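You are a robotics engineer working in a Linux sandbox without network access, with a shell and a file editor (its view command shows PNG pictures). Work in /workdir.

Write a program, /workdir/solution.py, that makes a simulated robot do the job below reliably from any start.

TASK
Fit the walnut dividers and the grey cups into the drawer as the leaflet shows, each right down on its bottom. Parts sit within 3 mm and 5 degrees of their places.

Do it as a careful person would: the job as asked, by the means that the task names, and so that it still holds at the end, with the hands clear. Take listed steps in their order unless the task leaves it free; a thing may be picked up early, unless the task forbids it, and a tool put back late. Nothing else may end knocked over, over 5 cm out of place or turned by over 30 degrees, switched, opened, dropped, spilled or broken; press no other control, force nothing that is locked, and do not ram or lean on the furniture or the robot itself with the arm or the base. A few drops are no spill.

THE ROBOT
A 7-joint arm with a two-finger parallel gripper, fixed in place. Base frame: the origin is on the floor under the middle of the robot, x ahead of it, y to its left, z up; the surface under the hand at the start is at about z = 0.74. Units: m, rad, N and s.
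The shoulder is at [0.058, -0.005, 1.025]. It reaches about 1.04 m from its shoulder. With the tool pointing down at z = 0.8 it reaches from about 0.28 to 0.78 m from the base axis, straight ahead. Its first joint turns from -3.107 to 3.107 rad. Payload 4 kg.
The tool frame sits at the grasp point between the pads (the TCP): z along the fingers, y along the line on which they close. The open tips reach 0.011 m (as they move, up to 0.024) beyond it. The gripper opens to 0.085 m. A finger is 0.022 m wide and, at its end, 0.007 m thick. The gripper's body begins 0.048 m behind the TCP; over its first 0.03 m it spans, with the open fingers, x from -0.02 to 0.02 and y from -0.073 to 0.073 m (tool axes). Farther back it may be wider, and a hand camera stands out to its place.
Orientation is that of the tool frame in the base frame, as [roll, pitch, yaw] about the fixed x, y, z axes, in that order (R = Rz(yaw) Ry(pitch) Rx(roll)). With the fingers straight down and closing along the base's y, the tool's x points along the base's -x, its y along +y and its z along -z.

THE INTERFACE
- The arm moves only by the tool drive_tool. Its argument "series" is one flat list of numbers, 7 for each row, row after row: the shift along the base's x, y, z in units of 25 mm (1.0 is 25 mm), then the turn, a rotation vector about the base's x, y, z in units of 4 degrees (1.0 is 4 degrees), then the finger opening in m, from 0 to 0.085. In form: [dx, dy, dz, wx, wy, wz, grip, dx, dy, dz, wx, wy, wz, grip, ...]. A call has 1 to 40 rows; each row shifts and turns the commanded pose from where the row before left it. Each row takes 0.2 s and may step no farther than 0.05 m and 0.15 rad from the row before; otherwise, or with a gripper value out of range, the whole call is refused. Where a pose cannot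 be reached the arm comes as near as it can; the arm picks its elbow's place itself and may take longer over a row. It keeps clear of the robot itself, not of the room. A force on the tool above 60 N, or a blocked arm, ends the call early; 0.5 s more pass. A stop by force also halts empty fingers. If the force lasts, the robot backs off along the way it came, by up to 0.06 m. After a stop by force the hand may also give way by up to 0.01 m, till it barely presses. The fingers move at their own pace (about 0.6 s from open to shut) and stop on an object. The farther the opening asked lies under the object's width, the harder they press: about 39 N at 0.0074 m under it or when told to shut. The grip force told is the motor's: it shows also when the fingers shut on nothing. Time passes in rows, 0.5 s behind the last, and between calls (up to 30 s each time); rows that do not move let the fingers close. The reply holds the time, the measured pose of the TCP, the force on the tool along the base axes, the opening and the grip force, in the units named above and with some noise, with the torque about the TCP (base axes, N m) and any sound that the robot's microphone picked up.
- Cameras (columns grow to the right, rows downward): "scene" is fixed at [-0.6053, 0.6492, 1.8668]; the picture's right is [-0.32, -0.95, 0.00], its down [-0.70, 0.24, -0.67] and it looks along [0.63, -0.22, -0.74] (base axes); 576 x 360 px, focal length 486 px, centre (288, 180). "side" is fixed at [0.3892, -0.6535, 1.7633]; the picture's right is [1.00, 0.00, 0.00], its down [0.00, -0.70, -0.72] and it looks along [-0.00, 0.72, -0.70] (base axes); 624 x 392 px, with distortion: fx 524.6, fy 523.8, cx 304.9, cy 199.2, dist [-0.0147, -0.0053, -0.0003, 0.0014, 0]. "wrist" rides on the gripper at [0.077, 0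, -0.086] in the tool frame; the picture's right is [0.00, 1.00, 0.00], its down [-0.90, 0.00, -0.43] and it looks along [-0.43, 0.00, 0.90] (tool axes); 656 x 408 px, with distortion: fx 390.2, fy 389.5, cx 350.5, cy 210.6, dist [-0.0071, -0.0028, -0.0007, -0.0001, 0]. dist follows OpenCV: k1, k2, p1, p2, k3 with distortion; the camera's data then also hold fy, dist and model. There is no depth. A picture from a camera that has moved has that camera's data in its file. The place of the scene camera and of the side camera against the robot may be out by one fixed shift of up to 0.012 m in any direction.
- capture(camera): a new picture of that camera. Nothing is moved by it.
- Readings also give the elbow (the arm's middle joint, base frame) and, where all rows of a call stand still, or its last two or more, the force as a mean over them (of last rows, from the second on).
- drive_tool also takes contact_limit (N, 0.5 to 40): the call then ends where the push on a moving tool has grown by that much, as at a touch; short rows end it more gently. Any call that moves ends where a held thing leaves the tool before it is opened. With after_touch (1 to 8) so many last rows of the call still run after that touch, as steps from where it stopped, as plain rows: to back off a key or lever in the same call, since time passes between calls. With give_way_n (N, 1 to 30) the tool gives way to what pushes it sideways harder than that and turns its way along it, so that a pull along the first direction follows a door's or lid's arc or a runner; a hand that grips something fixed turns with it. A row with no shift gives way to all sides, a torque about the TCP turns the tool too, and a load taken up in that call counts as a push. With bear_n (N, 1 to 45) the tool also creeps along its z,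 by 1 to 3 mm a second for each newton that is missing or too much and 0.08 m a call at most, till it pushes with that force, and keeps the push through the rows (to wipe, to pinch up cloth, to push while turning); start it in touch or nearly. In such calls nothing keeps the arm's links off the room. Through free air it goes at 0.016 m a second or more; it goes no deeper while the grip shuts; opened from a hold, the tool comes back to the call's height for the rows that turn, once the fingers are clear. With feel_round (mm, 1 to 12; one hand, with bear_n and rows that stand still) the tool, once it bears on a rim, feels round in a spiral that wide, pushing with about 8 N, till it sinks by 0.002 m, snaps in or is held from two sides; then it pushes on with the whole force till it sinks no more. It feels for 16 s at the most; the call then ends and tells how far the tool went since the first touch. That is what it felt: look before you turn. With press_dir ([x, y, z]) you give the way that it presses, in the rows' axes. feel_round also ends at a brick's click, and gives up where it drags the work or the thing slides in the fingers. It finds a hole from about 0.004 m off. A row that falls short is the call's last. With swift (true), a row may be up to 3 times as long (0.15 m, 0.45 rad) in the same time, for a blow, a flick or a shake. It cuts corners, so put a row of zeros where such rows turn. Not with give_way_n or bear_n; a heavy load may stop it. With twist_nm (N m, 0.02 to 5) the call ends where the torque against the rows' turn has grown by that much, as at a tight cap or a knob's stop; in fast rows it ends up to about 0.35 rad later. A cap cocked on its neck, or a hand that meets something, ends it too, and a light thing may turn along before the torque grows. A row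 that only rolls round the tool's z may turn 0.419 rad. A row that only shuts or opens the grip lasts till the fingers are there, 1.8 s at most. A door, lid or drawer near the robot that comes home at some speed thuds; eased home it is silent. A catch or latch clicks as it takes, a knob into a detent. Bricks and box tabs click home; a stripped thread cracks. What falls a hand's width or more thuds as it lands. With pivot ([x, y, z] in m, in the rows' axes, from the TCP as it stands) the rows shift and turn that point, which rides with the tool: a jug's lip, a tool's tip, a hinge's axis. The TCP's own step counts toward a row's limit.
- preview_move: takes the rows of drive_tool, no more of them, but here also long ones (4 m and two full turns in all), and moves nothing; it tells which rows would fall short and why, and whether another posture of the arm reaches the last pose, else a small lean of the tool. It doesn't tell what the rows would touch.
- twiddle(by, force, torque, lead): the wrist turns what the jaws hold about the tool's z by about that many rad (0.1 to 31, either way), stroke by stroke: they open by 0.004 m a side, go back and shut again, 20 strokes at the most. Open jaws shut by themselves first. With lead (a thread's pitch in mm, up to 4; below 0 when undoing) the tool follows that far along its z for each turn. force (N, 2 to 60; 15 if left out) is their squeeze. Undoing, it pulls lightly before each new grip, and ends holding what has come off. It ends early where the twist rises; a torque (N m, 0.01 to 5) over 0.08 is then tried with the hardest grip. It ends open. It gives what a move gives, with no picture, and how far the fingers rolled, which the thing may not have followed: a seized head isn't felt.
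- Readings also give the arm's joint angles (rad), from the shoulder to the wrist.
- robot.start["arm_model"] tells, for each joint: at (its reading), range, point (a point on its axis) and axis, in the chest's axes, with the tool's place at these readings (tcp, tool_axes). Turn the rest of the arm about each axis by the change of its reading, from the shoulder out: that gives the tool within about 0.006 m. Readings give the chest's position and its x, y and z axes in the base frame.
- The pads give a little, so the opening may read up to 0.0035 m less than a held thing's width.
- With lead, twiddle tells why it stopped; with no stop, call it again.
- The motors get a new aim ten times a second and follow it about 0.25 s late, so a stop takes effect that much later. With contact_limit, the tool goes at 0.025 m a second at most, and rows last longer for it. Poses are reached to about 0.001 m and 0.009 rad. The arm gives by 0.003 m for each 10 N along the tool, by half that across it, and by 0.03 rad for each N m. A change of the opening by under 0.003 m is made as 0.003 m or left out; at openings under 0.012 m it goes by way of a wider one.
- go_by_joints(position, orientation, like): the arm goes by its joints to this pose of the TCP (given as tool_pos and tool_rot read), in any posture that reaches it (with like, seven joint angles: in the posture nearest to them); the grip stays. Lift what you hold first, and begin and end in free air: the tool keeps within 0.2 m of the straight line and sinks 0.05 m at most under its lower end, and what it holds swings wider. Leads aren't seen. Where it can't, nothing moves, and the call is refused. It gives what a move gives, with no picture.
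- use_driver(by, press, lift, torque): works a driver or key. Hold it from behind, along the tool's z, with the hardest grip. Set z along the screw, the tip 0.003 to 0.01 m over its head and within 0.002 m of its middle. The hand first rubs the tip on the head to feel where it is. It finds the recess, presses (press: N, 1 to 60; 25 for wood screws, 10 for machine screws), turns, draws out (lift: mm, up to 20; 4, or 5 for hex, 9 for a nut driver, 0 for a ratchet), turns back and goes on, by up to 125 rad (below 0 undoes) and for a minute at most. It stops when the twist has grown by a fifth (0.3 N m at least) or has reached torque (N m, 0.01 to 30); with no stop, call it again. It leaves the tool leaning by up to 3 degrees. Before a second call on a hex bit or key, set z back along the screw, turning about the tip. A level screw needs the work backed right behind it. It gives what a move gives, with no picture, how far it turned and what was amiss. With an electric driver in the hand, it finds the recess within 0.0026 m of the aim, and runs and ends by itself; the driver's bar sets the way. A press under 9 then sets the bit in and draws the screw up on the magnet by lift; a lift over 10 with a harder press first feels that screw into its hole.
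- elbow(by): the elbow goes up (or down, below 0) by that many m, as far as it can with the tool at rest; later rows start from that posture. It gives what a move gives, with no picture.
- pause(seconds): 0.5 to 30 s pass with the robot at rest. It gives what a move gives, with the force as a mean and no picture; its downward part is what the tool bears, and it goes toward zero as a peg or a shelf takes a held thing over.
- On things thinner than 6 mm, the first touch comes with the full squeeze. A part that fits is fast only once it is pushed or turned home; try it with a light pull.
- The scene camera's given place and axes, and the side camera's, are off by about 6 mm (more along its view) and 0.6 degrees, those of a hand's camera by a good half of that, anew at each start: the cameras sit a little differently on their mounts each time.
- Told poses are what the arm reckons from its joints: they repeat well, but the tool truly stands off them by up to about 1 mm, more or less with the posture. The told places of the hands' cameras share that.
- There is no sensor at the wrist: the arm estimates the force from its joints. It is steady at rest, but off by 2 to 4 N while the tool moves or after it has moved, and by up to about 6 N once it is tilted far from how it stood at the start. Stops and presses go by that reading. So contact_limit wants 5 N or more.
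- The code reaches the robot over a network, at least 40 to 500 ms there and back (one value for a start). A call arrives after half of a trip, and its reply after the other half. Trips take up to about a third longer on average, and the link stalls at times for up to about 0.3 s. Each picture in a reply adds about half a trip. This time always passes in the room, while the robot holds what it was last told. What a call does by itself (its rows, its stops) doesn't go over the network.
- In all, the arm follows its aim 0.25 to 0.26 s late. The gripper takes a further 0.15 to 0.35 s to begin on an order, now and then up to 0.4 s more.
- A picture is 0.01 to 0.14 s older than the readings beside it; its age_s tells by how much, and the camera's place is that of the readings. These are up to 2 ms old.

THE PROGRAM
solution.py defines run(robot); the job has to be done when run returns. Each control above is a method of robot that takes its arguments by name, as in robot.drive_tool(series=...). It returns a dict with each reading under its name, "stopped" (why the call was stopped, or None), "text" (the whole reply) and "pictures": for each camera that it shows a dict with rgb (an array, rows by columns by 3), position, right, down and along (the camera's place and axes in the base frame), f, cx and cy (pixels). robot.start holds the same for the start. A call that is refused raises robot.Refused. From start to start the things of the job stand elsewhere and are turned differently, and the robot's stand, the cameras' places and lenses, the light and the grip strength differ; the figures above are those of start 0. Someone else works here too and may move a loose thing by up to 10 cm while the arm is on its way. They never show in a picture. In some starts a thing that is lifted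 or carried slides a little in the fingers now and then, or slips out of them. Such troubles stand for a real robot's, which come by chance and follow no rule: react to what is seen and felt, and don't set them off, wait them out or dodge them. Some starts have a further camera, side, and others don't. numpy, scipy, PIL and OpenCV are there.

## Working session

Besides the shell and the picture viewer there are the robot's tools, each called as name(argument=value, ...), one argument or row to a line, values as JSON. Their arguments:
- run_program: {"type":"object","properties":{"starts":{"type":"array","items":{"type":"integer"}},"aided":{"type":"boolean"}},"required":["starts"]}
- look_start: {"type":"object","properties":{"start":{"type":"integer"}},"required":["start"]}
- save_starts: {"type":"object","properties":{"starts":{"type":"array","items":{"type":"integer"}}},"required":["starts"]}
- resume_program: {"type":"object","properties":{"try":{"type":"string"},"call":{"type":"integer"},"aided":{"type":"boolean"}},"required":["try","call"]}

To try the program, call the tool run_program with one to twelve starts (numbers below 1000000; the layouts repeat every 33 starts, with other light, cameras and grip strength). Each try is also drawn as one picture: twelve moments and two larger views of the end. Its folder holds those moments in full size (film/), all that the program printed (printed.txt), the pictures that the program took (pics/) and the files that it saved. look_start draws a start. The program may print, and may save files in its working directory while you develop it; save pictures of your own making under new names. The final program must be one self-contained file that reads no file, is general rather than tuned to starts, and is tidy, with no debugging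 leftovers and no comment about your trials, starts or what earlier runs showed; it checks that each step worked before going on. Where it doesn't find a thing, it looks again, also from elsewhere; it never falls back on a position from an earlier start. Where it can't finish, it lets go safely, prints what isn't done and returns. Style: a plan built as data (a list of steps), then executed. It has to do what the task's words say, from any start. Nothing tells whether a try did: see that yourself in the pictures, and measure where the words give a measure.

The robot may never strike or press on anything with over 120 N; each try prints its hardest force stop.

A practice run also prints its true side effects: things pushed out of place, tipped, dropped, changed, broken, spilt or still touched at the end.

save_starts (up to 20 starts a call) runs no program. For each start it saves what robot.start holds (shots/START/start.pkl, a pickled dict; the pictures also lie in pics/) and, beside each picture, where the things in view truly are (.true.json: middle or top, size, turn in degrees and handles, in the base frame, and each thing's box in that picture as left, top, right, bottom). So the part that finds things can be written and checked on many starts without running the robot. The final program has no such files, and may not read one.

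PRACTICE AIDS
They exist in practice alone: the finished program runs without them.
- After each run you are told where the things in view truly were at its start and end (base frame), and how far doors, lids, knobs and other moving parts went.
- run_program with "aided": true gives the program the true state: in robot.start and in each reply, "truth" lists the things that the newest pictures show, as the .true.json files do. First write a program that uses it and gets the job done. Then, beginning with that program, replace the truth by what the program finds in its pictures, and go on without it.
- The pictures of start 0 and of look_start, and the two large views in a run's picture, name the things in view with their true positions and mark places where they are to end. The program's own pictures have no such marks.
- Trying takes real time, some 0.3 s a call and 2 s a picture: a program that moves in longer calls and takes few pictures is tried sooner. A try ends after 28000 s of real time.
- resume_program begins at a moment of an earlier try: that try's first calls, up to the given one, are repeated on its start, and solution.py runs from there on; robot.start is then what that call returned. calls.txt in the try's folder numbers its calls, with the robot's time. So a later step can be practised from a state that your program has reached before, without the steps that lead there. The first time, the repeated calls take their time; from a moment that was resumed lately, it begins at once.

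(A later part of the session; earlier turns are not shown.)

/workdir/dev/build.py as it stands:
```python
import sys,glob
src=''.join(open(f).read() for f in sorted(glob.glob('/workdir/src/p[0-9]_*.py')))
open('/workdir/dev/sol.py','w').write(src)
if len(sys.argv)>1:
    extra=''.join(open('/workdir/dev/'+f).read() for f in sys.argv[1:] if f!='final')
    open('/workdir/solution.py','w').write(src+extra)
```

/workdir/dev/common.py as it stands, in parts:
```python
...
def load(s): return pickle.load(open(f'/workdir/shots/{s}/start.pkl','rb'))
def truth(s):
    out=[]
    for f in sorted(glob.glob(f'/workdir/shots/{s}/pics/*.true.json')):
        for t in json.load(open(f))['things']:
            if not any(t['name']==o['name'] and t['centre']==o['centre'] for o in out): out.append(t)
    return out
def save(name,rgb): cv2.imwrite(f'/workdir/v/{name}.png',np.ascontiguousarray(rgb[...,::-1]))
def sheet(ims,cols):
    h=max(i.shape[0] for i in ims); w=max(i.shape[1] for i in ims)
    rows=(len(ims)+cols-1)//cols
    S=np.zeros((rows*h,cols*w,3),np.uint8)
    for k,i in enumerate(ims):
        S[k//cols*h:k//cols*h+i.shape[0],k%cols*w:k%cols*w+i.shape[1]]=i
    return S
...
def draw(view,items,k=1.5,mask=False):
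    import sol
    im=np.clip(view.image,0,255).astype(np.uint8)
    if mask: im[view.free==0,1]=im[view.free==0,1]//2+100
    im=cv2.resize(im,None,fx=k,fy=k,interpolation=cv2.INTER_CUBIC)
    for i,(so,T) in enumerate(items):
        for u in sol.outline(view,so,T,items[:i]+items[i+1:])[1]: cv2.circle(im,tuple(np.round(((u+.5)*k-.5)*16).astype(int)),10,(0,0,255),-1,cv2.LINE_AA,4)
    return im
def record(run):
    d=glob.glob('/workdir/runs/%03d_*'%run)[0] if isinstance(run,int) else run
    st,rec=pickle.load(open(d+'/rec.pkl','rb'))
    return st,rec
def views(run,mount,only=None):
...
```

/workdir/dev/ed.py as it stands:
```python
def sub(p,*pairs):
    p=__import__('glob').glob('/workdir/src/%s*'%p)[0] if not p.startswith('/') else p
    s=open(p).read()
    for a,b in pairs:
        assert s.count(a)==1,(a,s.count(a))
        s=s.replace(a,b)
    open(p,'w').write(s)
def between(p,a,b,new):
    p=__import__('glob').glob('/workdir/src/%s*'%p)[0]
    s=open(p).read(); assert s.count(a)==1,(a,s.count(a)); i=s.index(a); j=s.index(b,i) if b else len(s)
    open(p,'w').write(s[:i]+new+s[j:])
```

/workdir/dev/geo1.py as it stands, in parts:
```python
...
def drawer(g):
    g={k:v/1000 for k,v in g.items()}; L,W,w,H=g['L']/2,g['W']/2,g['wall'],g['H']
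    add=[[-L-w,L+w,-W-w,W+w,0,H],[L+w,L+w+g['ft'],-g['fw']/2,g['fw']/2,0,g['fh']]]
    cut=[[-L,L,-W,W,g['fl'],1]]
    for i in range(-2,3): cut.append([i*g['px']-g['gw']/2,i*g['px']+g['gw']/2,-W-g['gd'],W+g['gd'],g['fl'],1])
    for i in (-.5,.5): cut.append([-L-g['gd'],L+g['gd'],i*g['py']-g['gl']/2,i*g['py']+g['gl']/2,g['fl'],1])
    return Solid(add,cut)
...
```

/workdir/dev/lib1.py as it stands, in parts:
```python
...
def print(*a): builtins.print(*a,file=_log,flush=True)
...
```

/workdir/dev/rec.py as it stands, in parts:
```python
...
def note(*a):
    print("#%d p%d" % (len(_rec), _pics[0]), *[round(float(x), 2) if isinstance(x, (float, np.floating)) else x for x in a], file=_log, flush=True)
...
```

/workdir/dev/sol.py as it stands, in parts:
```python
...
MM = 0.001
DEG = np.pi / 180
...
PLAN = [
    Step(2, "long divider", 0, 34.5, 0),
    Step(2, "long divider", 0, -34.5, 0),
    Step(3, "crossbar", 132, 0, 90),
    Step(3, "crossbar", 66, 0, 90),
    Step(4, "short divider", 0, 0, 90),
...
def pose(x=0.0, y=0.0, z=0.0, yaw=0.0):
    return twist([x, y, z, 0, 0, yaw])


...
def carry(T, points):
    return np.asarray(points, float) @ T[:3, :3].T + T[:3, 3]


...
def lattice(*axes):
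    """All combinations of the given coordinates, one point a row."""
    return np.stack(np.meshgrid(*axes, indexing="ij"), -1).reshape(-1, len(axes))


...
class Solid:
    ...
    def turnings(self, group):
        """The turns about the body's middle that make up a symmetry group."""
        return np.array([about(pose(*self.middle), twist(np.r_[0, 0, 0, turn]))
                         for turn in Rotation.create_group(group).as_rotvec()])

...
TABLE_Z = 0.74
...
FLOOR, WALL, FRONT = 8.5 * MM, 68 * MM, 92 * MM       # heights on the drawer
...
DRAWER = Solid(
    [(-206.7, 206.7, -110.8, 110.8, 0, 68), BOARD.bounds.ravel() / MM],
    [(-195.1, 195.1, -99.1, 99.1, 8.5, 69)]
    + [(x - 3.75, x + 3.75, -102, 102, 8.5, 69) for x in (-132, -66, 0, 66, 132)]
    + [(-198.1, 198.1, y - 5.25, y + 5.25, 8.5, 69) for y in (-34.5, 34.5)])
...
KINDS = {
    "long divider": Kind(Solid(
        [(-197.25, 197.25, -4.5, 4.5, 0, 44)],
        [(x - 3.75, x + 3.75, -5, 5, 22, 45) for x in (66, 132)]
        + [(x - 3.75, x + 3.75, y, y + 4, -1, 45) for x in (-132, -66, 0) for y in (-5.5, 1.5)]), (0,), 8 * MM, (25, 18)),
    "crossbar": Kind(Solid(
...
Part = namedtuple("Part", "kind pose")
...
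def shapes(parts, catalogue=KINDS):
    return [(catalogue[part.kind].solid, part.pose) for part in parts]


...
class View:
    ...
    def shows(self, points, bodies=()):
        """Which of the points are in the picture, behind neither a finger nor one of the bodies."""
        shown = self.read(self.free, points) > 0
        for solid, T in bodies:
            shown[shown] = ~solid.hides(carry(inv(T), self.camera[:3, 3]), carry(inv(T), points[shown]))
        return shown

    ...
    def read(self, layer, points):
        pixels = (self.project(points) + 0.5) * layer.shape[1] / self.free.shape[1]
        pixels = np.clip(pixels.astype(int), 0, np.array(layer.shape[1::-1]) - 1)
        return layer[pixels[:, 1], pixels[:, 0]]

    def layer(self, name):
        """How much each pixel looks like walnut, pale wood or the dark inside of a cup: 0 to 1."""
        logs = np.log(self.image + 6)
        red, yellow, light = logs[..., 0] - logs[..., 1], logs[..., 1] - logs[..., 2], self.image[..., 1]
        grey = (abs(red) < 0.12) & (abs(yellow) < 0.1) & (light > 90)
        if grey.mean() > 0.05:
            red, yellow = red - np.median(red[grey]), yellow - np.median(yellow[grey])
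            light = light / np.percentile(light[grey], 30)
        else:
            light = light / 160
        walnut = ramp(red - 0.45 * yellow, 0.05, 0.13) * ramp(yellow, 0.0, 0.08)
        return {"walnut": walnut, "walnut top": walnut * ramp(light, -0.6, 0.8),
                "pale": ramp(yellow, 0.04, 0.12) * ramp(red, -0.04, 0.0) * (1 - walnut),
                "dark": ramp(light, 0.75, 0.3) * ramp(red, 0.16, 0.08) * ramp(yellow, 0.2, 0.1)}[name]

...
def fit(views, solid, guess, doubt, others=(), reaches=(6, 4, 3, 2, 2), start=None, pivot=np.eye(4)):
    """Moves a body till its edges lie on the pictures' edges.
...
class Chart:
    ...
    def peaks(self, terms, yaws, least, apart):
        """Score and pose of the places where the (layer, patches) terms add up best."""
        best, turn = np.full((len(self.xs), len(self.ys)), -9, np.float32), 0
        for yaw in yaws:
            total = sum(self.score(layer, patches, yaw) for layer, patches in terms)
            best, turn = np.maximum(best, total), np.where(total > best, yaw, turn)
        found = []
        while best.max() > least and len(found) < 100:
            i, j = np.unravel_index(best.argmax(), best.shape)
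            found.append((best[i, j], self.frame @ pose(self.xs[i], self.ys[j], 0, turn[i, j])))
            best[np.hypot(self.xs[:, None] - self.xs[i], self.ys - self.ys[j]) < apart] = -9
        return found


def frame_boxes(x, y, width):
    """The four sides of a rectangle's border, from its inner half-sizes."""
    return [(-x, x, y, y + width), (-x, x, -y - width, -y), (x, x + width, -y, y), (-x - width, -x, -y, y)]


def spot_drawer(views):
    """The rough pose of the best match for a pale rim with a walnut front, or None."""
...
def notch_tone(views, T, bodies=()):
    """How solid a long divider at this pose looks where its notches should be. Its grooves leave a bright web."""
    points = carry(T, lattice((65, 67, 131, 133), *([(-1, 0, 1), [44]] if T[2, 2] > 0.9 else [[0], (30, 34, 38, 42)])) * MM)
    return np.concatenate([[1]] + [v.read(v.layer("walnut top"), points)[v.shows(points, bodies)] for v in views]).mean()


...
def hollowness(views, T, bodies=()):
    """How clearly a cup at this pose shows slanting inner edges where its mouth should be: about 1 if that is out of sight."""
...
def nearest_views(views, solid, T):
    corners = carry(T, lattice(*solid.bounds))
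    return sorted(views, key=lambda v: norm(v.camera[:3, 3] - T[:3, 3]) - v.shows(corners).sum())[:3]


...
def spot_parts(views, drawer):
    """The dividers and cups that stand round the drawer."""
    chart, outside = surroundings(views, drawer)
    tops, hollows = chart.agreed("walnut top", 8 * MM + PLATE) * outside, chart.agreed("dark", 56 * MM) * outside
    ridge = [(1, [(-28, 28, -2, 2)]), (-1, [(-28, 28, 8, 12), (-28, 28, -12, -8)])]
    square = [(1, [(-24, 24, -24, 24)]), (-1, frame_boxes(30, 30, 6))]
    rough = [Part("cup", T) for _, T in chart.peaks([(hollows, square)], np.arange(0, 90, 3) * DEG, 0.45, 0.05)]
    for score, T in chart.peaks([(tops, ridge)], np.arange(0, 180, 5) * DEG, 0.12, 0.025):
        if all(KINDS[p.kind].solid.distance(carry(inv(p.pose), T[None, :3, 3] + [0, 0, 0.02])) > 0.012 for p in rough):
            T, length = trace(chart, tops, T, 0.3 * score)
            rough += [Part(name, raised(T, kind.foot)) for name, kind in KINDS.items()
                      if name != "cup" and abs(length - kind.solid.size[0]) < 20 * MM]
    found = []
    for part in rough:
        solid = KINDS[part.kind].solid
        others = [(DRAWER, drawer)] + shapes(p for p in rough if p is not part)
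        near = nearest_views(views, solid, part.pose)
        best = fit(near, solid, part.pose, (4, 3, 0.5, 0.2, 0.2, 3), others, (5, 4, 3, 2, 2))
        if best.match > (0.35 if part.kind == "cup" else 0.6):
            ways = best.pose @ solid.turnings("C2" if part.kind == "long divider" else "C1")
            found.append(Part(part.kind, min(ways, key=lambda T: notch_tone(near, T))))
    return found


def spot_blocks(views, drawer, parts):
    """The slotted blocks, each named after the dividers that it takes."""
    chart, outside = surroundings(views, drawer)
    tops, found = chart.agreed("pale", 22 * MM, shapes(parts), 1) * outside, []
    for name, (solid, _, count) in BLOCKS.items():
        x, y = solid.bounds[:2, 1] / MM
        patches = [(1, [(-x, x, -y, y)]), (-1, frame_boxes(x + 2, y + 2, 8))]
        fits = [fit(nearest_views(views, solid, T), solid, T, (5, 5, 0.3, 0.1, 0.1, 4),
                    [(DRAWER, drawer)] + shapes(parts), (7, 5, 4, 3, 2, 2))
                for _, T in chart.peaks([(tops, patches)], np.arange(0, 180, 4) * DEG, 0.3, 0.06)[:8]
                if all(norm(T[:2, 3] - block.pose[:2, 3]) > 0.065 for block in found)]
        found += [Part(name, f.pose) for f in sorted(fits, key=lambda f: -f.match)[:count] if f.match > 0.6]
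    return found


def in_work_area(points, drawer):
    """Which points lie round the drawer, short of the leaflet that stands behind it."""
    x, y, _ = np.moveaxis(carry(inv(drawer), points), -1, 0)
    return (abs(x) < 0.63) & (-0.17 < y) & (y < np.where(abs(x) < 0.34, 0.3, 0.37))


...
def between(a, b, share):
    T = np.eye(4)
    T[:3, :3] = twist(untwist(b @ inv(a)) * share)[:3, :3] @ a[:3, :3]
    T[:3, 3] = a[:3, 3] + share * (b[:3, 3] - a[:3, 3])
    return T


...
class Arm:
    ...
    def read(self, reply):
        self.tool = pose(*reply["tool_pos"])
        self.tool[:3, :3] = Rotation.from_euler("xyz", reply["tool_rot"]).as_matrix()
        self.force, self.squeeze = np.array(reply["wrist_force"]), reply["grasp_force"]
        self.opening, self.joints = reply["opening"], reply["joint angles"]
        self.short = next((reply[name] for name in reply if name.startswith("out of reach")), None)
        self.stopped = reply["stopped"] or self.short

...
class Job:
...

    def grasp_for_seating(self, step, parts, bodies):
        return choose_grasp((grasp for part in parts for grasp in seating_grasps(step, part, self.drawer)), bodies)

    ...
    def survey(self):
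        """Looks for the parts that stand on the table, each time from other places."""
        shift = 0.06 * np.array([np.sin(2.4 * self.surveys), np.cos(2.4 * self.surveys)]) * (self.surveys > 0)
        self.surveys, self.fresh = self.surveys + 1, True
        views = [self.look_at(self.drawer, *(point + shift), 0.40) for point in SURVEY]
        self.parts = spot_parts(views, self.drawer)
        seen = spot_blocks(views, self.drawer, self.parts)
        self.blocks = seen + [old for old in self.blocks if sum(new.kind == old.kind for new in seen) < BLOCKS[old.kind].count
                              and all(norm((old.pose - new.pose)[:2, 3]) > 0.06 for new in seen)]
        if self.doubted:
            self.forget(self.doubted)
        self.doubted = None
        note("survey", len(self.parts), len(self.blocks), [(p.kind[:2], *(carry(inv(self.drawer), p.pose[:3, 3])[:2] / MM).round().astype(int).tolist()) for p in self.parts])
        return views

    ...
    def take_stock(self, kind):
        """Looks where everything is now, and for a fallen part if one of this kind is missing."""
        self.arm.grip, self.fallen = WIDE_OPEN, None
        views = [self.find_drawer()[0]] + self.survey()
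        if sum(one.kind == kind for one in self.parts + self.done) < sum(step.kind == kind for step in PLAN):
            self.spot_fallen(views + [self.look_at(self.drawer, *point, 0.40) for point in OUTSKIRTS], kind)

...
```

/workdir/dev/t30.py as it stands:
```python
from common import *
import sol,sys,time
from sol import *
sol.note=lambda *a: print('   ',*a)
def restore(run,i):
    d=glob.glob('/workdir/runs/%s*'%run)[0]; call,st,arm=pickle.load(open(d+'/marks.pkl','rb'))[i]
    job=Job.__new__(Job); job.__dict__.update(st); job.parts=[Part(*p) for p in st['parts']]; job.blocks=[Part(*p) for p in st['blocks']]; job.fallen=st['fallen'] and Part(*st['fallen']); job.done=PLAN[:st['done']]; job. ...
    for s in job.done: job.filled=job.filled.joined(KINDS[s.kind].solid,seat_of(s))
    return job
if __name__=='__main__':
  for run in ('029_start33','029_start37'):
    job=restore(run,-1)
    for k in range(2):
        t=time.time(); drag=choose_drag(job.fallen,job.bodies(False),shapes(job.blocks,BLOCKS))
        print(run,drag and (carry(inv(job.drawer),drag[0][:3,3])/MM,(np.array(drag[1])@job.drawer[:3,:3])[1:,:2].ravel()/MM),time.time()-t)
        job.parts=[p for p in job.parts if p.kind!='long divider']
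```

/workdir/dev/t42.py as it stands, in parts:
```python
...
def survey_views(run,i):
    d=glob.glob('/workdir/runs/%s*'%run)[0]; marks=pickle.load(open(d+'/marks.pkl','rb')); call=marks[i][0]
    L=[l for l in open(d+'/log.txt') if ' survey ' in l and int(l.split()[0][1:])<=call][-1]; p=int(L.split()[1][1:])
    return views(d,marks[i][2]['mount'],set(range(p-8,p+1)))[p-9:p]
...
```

View /workdir/v/a.png

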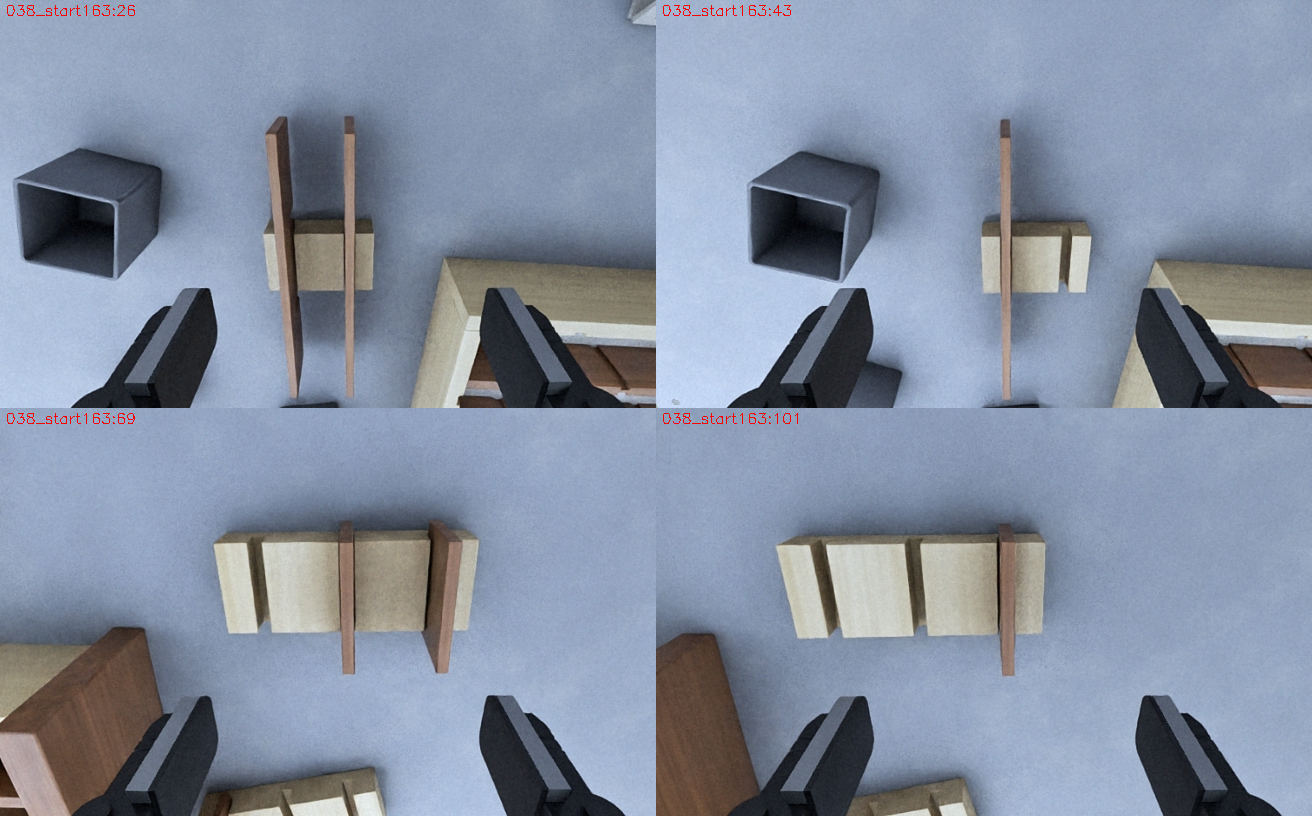

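```bash
cd /workdir/dev; cat > t53.py <<'EOF'
from common import *
import sol,os
from sol import *
seen=set(); R=[]
for d in sorted(glob.glob('/workdir/runs/02[4-9]*')+glob.glob('/workdir/runs/03*')):
    st=d.split('start')[-1]
    if st in seen or not os.path.exists(d+'/marks.pkl') or not os.path.exists(d+'/rec.pkl'): continue
    M=pickle.load(open(d+'/marks.pkl','rb'))
    L=[l for l in open(d+'/log.txt') if ' survey ' in l]
    if M[0][0]>100 or not L: continue
    seen.add(st); p=int(L[0].split()[1][1:]); vs=views(d,M[0][2]['mount'],set(range(p-8,p+1))|{p-13}); D=M[0][1]['drawer']; top=vs[p-14]; vs=vs[p-9:p]
    def col(v,P):
        P=P[v.shows(P)]
        if not len(P): return np.zeros((0,3))
        c=np.log(v.read(v.image,P)+6); return np.c_[c[:,0]-c[:,1],c[:,1]-c[:,2],np.exp(c[:,1])-6]
    floor=np.median(col(top,carry(D,lattice(np.arange(-.1,.1,.02),(-.02,0,.02),[FLOOR]))),0)
    rim=np.median(col(top,carry(D,lattice(np.arange(-.18,.18,.02),(-.106,.106),[WALL]))),0)
    table=np.array([np.median(col(v,carry(D,lattice(np.arange(-.6,.6,.02),np.r_[np.arange(.14,.2,.02),-.14],[0]))),0) for v in vs])
    wal=np.median(np.concatenate([col(v,carry(T,lattice((-.02,0,.02),[0],[.044]))) for v in vs for k,T in M[0][1]['parts'] if k!='cup']),0)
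    used=[]
    for v in vs:
        logs=np.log(v.image+6); red,yellow,light=logs[...,0]-logs[...,1],logs[...,1]-logs[...,2],v.image[...,1]; g=(abs(red)<.12)&(abs(yellow)<.1)&(light>90); used.append(g.mean()>.05)
    R.append([int(st),*floor,*np.median(table,0),table[:,1].std(),*wal,*rim[:2],sum(used)])
R=np.array(R); np.save('casts.npy',R)
print('start floor(r,y,l) table(r,y,l) sd walnut(r,y,l) rim(r,y) balanced')
o=np.argsort(R[:,5]); print(R[np.r_[o[:5],o[-4:]]]); o=np.argsort(R[:,4]); print(R[np.r_[o[:2],o[-2:]]])
print('mean',R.mean(0)); print('sd',R.std(0)); print('minus table',(R[:,[1,2,8,9,11,12]]-R[:,[4,5]*3]).mean(0),(R[:,[1,2,8,9,11,12]]-R[:,[4,5]*3]).std(0).round(3)*100)
print('minus floor',(R[:,[4,5,8,9,11,12]]-R[:,[1,2]*3]).mean(0),(R[:,[4,5,8,9,11,12]]-R[:,[1,2]*3]).std(0)*100,len(R))
EOF
python3 t53.py
```

```text
start floor(r,y,l) table(r,y,l) sd walnut(r,y,l) rim(r,y) balanced
[[163.    -0.08  -0.09 209.78  -0.1   -0.14 139.12   0.     0.17   0.11 125.63  -0.02   0.02   9.  ]
 [  9.    -0.03  -0.05 189.17  -0.08  -0.12 127.58   0.01   0.21   0.13 103.44   0.03   0.07   9.  ]
 [ 19.    -0.05  -0.06 209.28  -0.08  -0.1  148.52   0.     0.21   0.17 116.53   0.01   0.08   9.  ]
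 [165.    -0.11  -0.07 216.54  -0.12  -0.1  164.18   0.     0.13   0.17 137.7   -0.06   0.04   9.  ]
 [164.    -0.04  -0.02 230.35  -0.08  -0.08 131.56   0.     0.22   0.19 106.63   0.02   0.1    9.  ]
 [ 11.     0.04   0.03 227.55   0.02   0.02 152.56   0.01   0.28   0.29 129.46   0.09   0.15   9.  ]
 [  8.     0.01   0.02 250.09   0.01   0.02 141.98   0.01   0.28   0.3  130.     0.07   0.16   9.  ]
 [ 41.     0.02   0.03 227.32   0.02   0.03 139.39   0.01   0.28   0.29 130.59   0.07   0.16   9.  ]
 [ 49.     0.03   0.04 233.88   0.02   0.03 155.86   0.     0.3    0.31 131.48   0.08   0.18   9.  ]]
[[165.    -0.11  -0.07 216.54  -0.12  -0.1  164.18   0.     0.13   0.17 137.7   -0.06   0.04   9.  ]
 [163.    -0.08  -0.09 209.78  -0.1   -0.14 139.12   0.     0.17   0.11 125.63  -0.02   0.02   9.  ]
 [ 48.     0.04   0.02 224.53   0.03   0.   153.54   0.     0.3    0.28 124.87   0.09   0.15   9.  ]
 [ 45.     0.03   0.02 247.21   0.05  -0.02 149.9    0.     0.33   0.25 126.82   0.1    0.15   9.  ]]
mean [ 59.8   -0.    -0.   225.42  -0.02  -0.03 153.74   0.01   0.24   0.22 129.01   0.05   0.11   9.  ]
sd [57.03  0.03  0.02 16.22  0.03  0.04 14.42  0.01  0.04  0.04 11.82  0.03  0.03  0.  ]
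minus table [0.02 0.03 0.26 0.26 0.07 0.15] [1.4 1.7 2.  1.6 1.5 1.7]
minus floor [-0.02 -0.03  0.25  0.23  0.05  0.12] [1.44 1.73 2.32 2.88 0.69 1.47] 55
```

```bash
cd /workdir/dev; cp sol.py sol_old.py; python3 - <<'EOF'
from ed import *
sub('p2',("""        grey = (abs(red) < 0.12) & (abs(yellow) < 0.1) & (light > 90)
        if grey.mean() > 0.05:
""","""        grey = (abs(red) < 0.22) & (-0.3 < yellow) & (yellow < 0.17) & (light > 90)
        if grey.mean() > 0.05:                      # whatever the cast, wood is yellower than the table
            grey &= yellow < np.percentile(yellow[grey], 20) + 0.08
"""))
EOF
python3 build.py; cat > t54.py <<'EOF'
from common import *
import sol,os,sys,importlib
from sol import *
m=importlib.import_module(sys.argv[1]); m.note=lambda *a:None
R={int(r[0]):r for r in np.load('casts.npy')}; seen=set(); bad=[]; n=0; tones=[]
for d in sorted(glob.glob('/workdir/runs/02[4-9]*')+glob.glob('/workdir/runs/03*')):
    st=int(d.split('start')[-1])
    if st in seen or st not in R or not os.path.exists(d+'/marks.pkl') or not os.path.exists(d+'/rec.pkl'): continue
    M=pickle.load(open(d+'/marks.pkl','rb')); L=[l for l in open(d+'/log.txt') if ' survey ' in l]
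    if M[0][0]>100 or not L: continue
    seen.add(st); p=int(L[0].split()[1][1:]); vs=views(d,M[0][2]['mount'],set(range(p-8,p+1))|{p-13,1}); D=M[0][1]['drawer']; vs=[vs[0],vs[p-14]]+vs[p-9:p]
    for v in vs: v.__class__=m.View; v.raw=v.image
    casts=[None]+[[(-.15,-.2),(.12,.1),(-.12,.05),(.08,-.15)][len(seen)%4]]
    for cast in casts:
        dr,dy=(0,0) if cast is None else np.array(cast)-R[st][4:6]
        for v in vs[1:]: v.image=np.clip(v.raw*np.exp([dr,0,-dy]),0,255).astype(np.float32)
        parts=m.spot_parts(vs[2:],D); blocks=m.spot_blocks(vs[2:],D,parts); T=m.spot_drawer(vs[1:2]); S=m.spot_drawer(vs[:1]) if cast is None else D
        ok=lambda T: T is not None and norm((T-D)[:2,3])<.05
        old=[q[1] for q in M[0][1]['parts'] if q[0]=='long divider']; flip=sum(min(norm(q.pose-o) for o in old)>.5 for q in parts if q.kind=='long divider'); n+=1
        if len(parts)!=13 or len(blocks)!=4 or not ok(T) or not ok(S) or flip: bad.append((st,cast,len(parts),len(blocks),int(ok(T)),int(ok(S)),int(flip)))
print(sys.argv[1],n,*bad,sep='; ')
EOF
(python3 t54.py sol_old > /tmp/a.txt & python3 t54.py sol; wait); cat /tmp/a.txt
```

```text
Still running in the background as job /tmp/bash_jobs.1000/1e9409725a16 (pid 5675).
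```

```bash
ps aux | grep t54 | head -3; cat /tmp/bash_jobs.1000/1e9409725a16/stdout
```

```text
agent     5906  0.0  0.0   4320  2616 ?        S    10:26   0:00 grep t54
```

```bash
cat /tmp/bash_jobs.1000/1e9409725a16/stdout /tmp/bash_jobs.1000/1e9409725a16/stderr
```

```text
sol; 110; (7, (-0.15, -0.2), 13, 4, 0, 1, 0); (30, None, 13, 3, 1, 0, 0); (30, (-0.15, -0.2), 13, 4, 0, 1, 0); (34, None, 13, 4, 1, 0, 0); (38, None, 13, 4, 1, 0, 0); (124, None, 13, 4, 1, 0, 0); (44, None, 13, 4, 1, 0, 0); (158, None, 13, 4, 1, 0, 0); (162, None, 13, 3, 1, 1, 0); (162, (-0.12, 0.05), 13, 3, 1, 1, 0); (163, None, 14, 4, 1, 1, 0); (163, (0.08, -0.15), 14, 4, 1, 1, 0); (167, None, 13, 4, 1, 0, 0)
sol_old; 110; (13, (0.08, -0.15), 13, 2, 1, 1, 0); (14, (-0.15, -0.2), 5, 0, 1, 1, 0); (6, (0.08, -0.15), 13, 1, 1, 1, 0); (7, (-0.15, -0.2), 5, 0, 1, 1, 0); (17, (0.08, -0.15), 13, 3, 1, 1, 0); (18, (-0.15, -0.2), 5, 0, 1, 1, 0); (22, (0.08, -0.15), 13, 1, 1, 1, 0); (30, None, 13, 3, 1, 0, 0); (30, (-0.15, -0.2), 9, 0, 0, 1, 0); (23, (0.08, -0.15), 13, 1, 1, 1, 0); (37, (0.08, -0.15), 13, 3, 1, 1, 0); (34, None, 13, 4, 1, 0, 0); (34, (-0.15, -0.2), 9, 1, 1, 1, 0); (38, None, 13, 4, 1, 0, 0); (39, (0.08, -0.15), 13, 3, 1, 1, 0); (41, (-0.15, -0.2), 8, 1, 1, 1, 0); (124, None, 13, 4, 1, 0, 0); (124, (0.08, -0.15), 13, 0, 1, 1, 0); (43, (-0.15, -0.2), 4, 0, 0, 1, 0); (44, None, 13, 4, 1, 0, 0); (46, (0.08, -0.15), 14, 1, 1, 1, 0); (50, (0.08, -0.15), 13, 2, 1, 1, 0); (51, (-0.15, -0.2), 8, 0, 0, 1, 0); (54, (0.08, -0.15), 13, 3, 1, 1, 0); (156, (-0.15, -0.2), 9, 0, 1, 1, 0); (158, None, 13, 4, 1, 0, 0); (159, (0.08, -0.15), 12, 0, 1, 1, 0); (160, (-0.15, -0.2), 10, 0, 1, 1, 0); (162, None, 13, 3, 1, 1, 0); (163, (0.08, -0.15), 13, 3, 1, 1, 0); (164, (-0.15, -0.2), 9, 0, 1, 1, 0); (167, None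, 13, 4, 1, 0, 0); (167, (0.08, -0.15), 13, 3, 1, 1, 0)
```

```bash
cd /workdir/dev; cat > t55.py <<'EOF'
from t42 import *
run=sys.argv[1]; job=restore(run,0); vs=survey_views(run,0); D=job.drawer
parts=spot_parts(vs,D); ims=[]
for p in parts:
    S=KINDS[p.kind].solid; near=nearest_views(vs,S,p.pose); f=fit(near,S,p.pose,(4,3,.5,.2,.2,3),[(DRAWER,D)]+shapes(q for q in parts if q is not p))
    new=min(norm((p.pose-q.pose)[:2,3]) for q in job.parts)>.01
    if new or p.kind=='cup': print(p.kind,carry(inv(D),p.pose[:3,3])/MM,f.match,f.count,new,hollowness(near,p.pose))
    if new: ims+=[draw(v,[(S,p.pose)],1) for v in near[:2]]
if ims: save('a',sheet(ims,2))
EOF
python3 t55.py 038_start163
```

```text
cup [-447.22  145.45   -0.3 ] 0.6504097896864852 244 False 5.507616862987052
cup [-299.89  -90.61   -0.31] 0.7126114762528443 240 False 3.923601735256506
cup [-439.76  -42.68   -0.4 ] 0.6392352181756106 287 False 7.252450179823345
short divider [ 30.2  310.41   7.81] 0.6271298484363129 174 True 1
```

View /workdir/v/a.png

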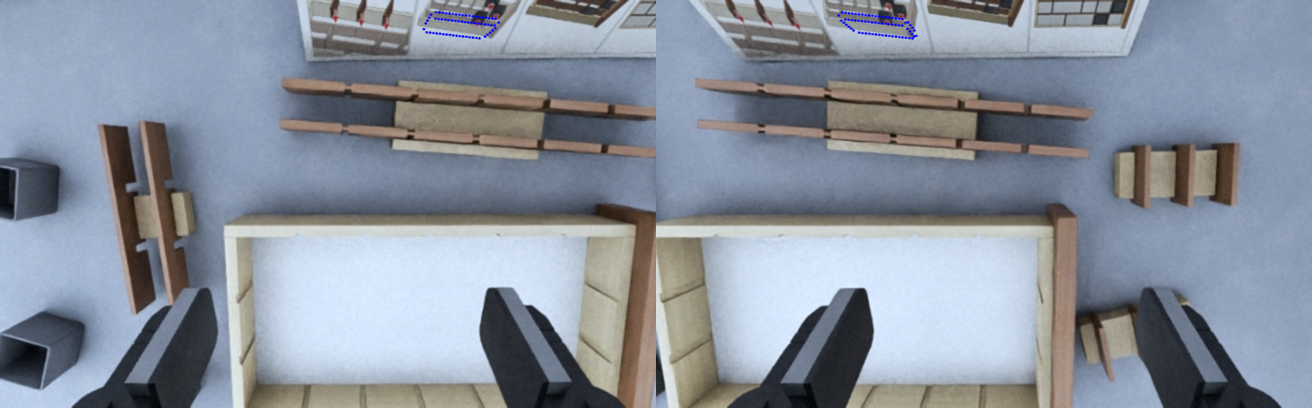

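```bash
cd /workdir/dev; python3 - <<'EOF'
from ed import *
between('p2',"    found = []\n    for part in rough:","\n\ndef spot_blocks",'''    found = []
    for part in rough:
        solid = KINDS[part.kind].solid
        others = [(DRAWER, drawer)] + shapes(p for p in rough if p is not part)
        near = nearest_views(views, solid, part.pose)
        best = fit(near, solid, part.pose, (4, 3, 0.5, 0.2, 0.2, 3), others, (5, 4, 3, 2, 2))
        if best.match > (0.35 if part.kind == "cup" else 0.6) and in_work_area(best.pose[:3, 3], drawer):
            ways = best.pose @ solid.turnings("C2" if part.kind == "long divider" else "C1")
            found.append((best.match, Part(part.kind, min(ways, key=lambda T: notch_tone(near, T)))))
            note("    spot", part.kind, best.match, carry(inv(drawer), best.pose[:3, 3])[:2] / MM)
    return [part for _, part in sorted(found, key=lambda one: -one[0])]
''')
sub('p2',('''    """The dividers and cups that stand round the drawer."""''','''    """The dividers and cups that stand round the drawer, the surest first."""'''))
sub('p4',("""        self.parts = spot_parts(views, self.drawer)
""","""        spotted = spot_parts(views, self.drawer)
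        self.parts = [part for kind in KINDS for part in [p for p in spotted if p.kind == kind][:self.wanted(kind)]]
"""),("""        if sum(one.kind == kind for one in self.parts + self.done) < sum(step.kind == kind for step in PLAN):
""","""        if sum(part.kind == kind for part in self.parts) < self.wanted(kind):
"""),("""    def grasp_for_seating(self""","""    def wanted(self, kind):
        return sum(step.kind == kind for step in PLAN[len(self.done):])

    def grasp_for_seating(self"""))
EOF
python3 build.py; cat > t56.py <<'EOF'
from t42 import *
R={}
sol.note=lambda *a: R.setdefault(a[1],[]).append([a[2],*a[3]])
for d in sorted(glob.glob('/workdir/runs/03[678]*'))[int(sys.argv[1])::2]:
    run=d.split('/')[-1]; M=pickle.load(open(d+'/marks.pkl','rb')); n=len(spot_parts(survey_views(run,0),M[0][1]['drawer']))
    if n!=13: print(run,n)
for k,v in R.items(): print(k,np.percentile(np.array(v)[:,0],[0,5,50]),np.min(v,0)[1:],np.max(v,0)[1:])
EOF
python3 t56.py 0 > /tmp/a.txt & python3 t56.py 1; wait; cat /tmp/a.txt; python3 - <<'EOF'
# true start places in the drawer's frame, over all layouts
from common import *
from sol import *
import os
P={}
for s in os.listdir('/workdir/shots'):
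    T=truth(s); d=[t for t in T if 'drawer' in t['name']]
    if not d: continue
    D=pose(*d[0]['centre'][:2],TABLE_Z,d[0]['yaw']*DEG)@pose(-.0097)
    for t in T: P.setdefault(t['name'],[]).append(carry(inv(D),t['centre'])[:2]/MM)
for k,v in P.items(): print(k,len(v),np.min(v,0).round(),np.max(v,0).round())
EOF
```

```text
cup [0.49 0.5  0.6 ] [-523.15 -125.45] [-281.29  268.9 ]
long divider [0.8  0.81 0.87] [-49.05 157.61] [ 95.4  238.93]
short divider [0.71 0.75 0.85] [ 265.16 -122.73] [436.84 209.01]
crossbar [0.79 0.81 0.9 ] [-332.79  -67.32] [-244.51  131.71]
cup [0.47 0.49 0.58] [-535.66 -135.66] [-289.92  267.04]
long divider [0.76 0.79 0.86] [-22.66 160.4 ] [136.7 233. ]
crossbar [0.72 0.79 0.87] [-339.86   -9.27] [-243.45  126.39]
short divider [0.67 0.76 0.87] [ 266.21 -131.89] [437.95 204.45]
long divider 64 [-79. 159.] [137. 239.]
notched crossbar 64 [-340.  -67.] [-243.  154.]
short divider 192 [ 264. -132.] [437. 209.]
square cup 96 [-537. -136.] [-280.  269.]
grooved drawer 32 [10. -0.] [10.  0.]
wide slotted block 22 [ 310. -122.] [380. 209.]
narrow slotted block 14 [-306.  -58.] [-264.  122.]
long slotted block 16 [-79. 179.] [ 94. 219.]
drawer leaflet 2 [ 73. 378.] [ 80. 381.]
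```

```bash
cd /workdir/dev; python3 - <<'EOF'
from common import *
st,rec=record('/workdir/runs/038_start159')
for i in list(range(290,296))+list(range(343,349)):
    n,k,r=rec[i]; print(i+1,n,r.get('opening'),r.get('grasp_force'),k.get('series',[0])[-1],(r.get('stopped') or '')[:60])
import re
F=[]
for d in glob.glob('/workdir/runs/03[68]*'):
    F+=[(float(l.split()[3]),float(l.split()[-1])) for l in open(d+'/log.txt') if l.split()[2:3]==['shut']]
F=np.array(F); print(F[F[:,0]>50][:,1].min(),np.percentile(F[F[:,0]>50][:,1],[5,50,100]),F[F[:,0]<50][:,1].min())
EOF
```

```text
291 drive_tool 0.0568 17.0 0.05380000000000001 
292 drive_tool 0.0568 16.9 0.05380000000000001 
293 drive_tool 0.0536 0.0 0.05380000000000001 stopped in row 11: the held thing left the tool; the command
294 drive_tool 0.0536 0.1 0.05380000000000001 
295 drive_tool 0.0536 0.0 0.05380000000000001 
296 capture None None 0 
344 drive_tool 0.0724 0.0 0.07200000000000001 
345 drive_tool 0.0575 16.5 0.055 
346 drive_tool 0.0547 0.0 0.055 stopped in row 8: the held thing left the tool; the commande
347 drive_tool 0.0547 0.1 0.055 
348 drive_tool 0.0547 0.0 0.055 
349 capture None None 0 
0.0 [16.66 18.5  41.3 ] 19.3
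```

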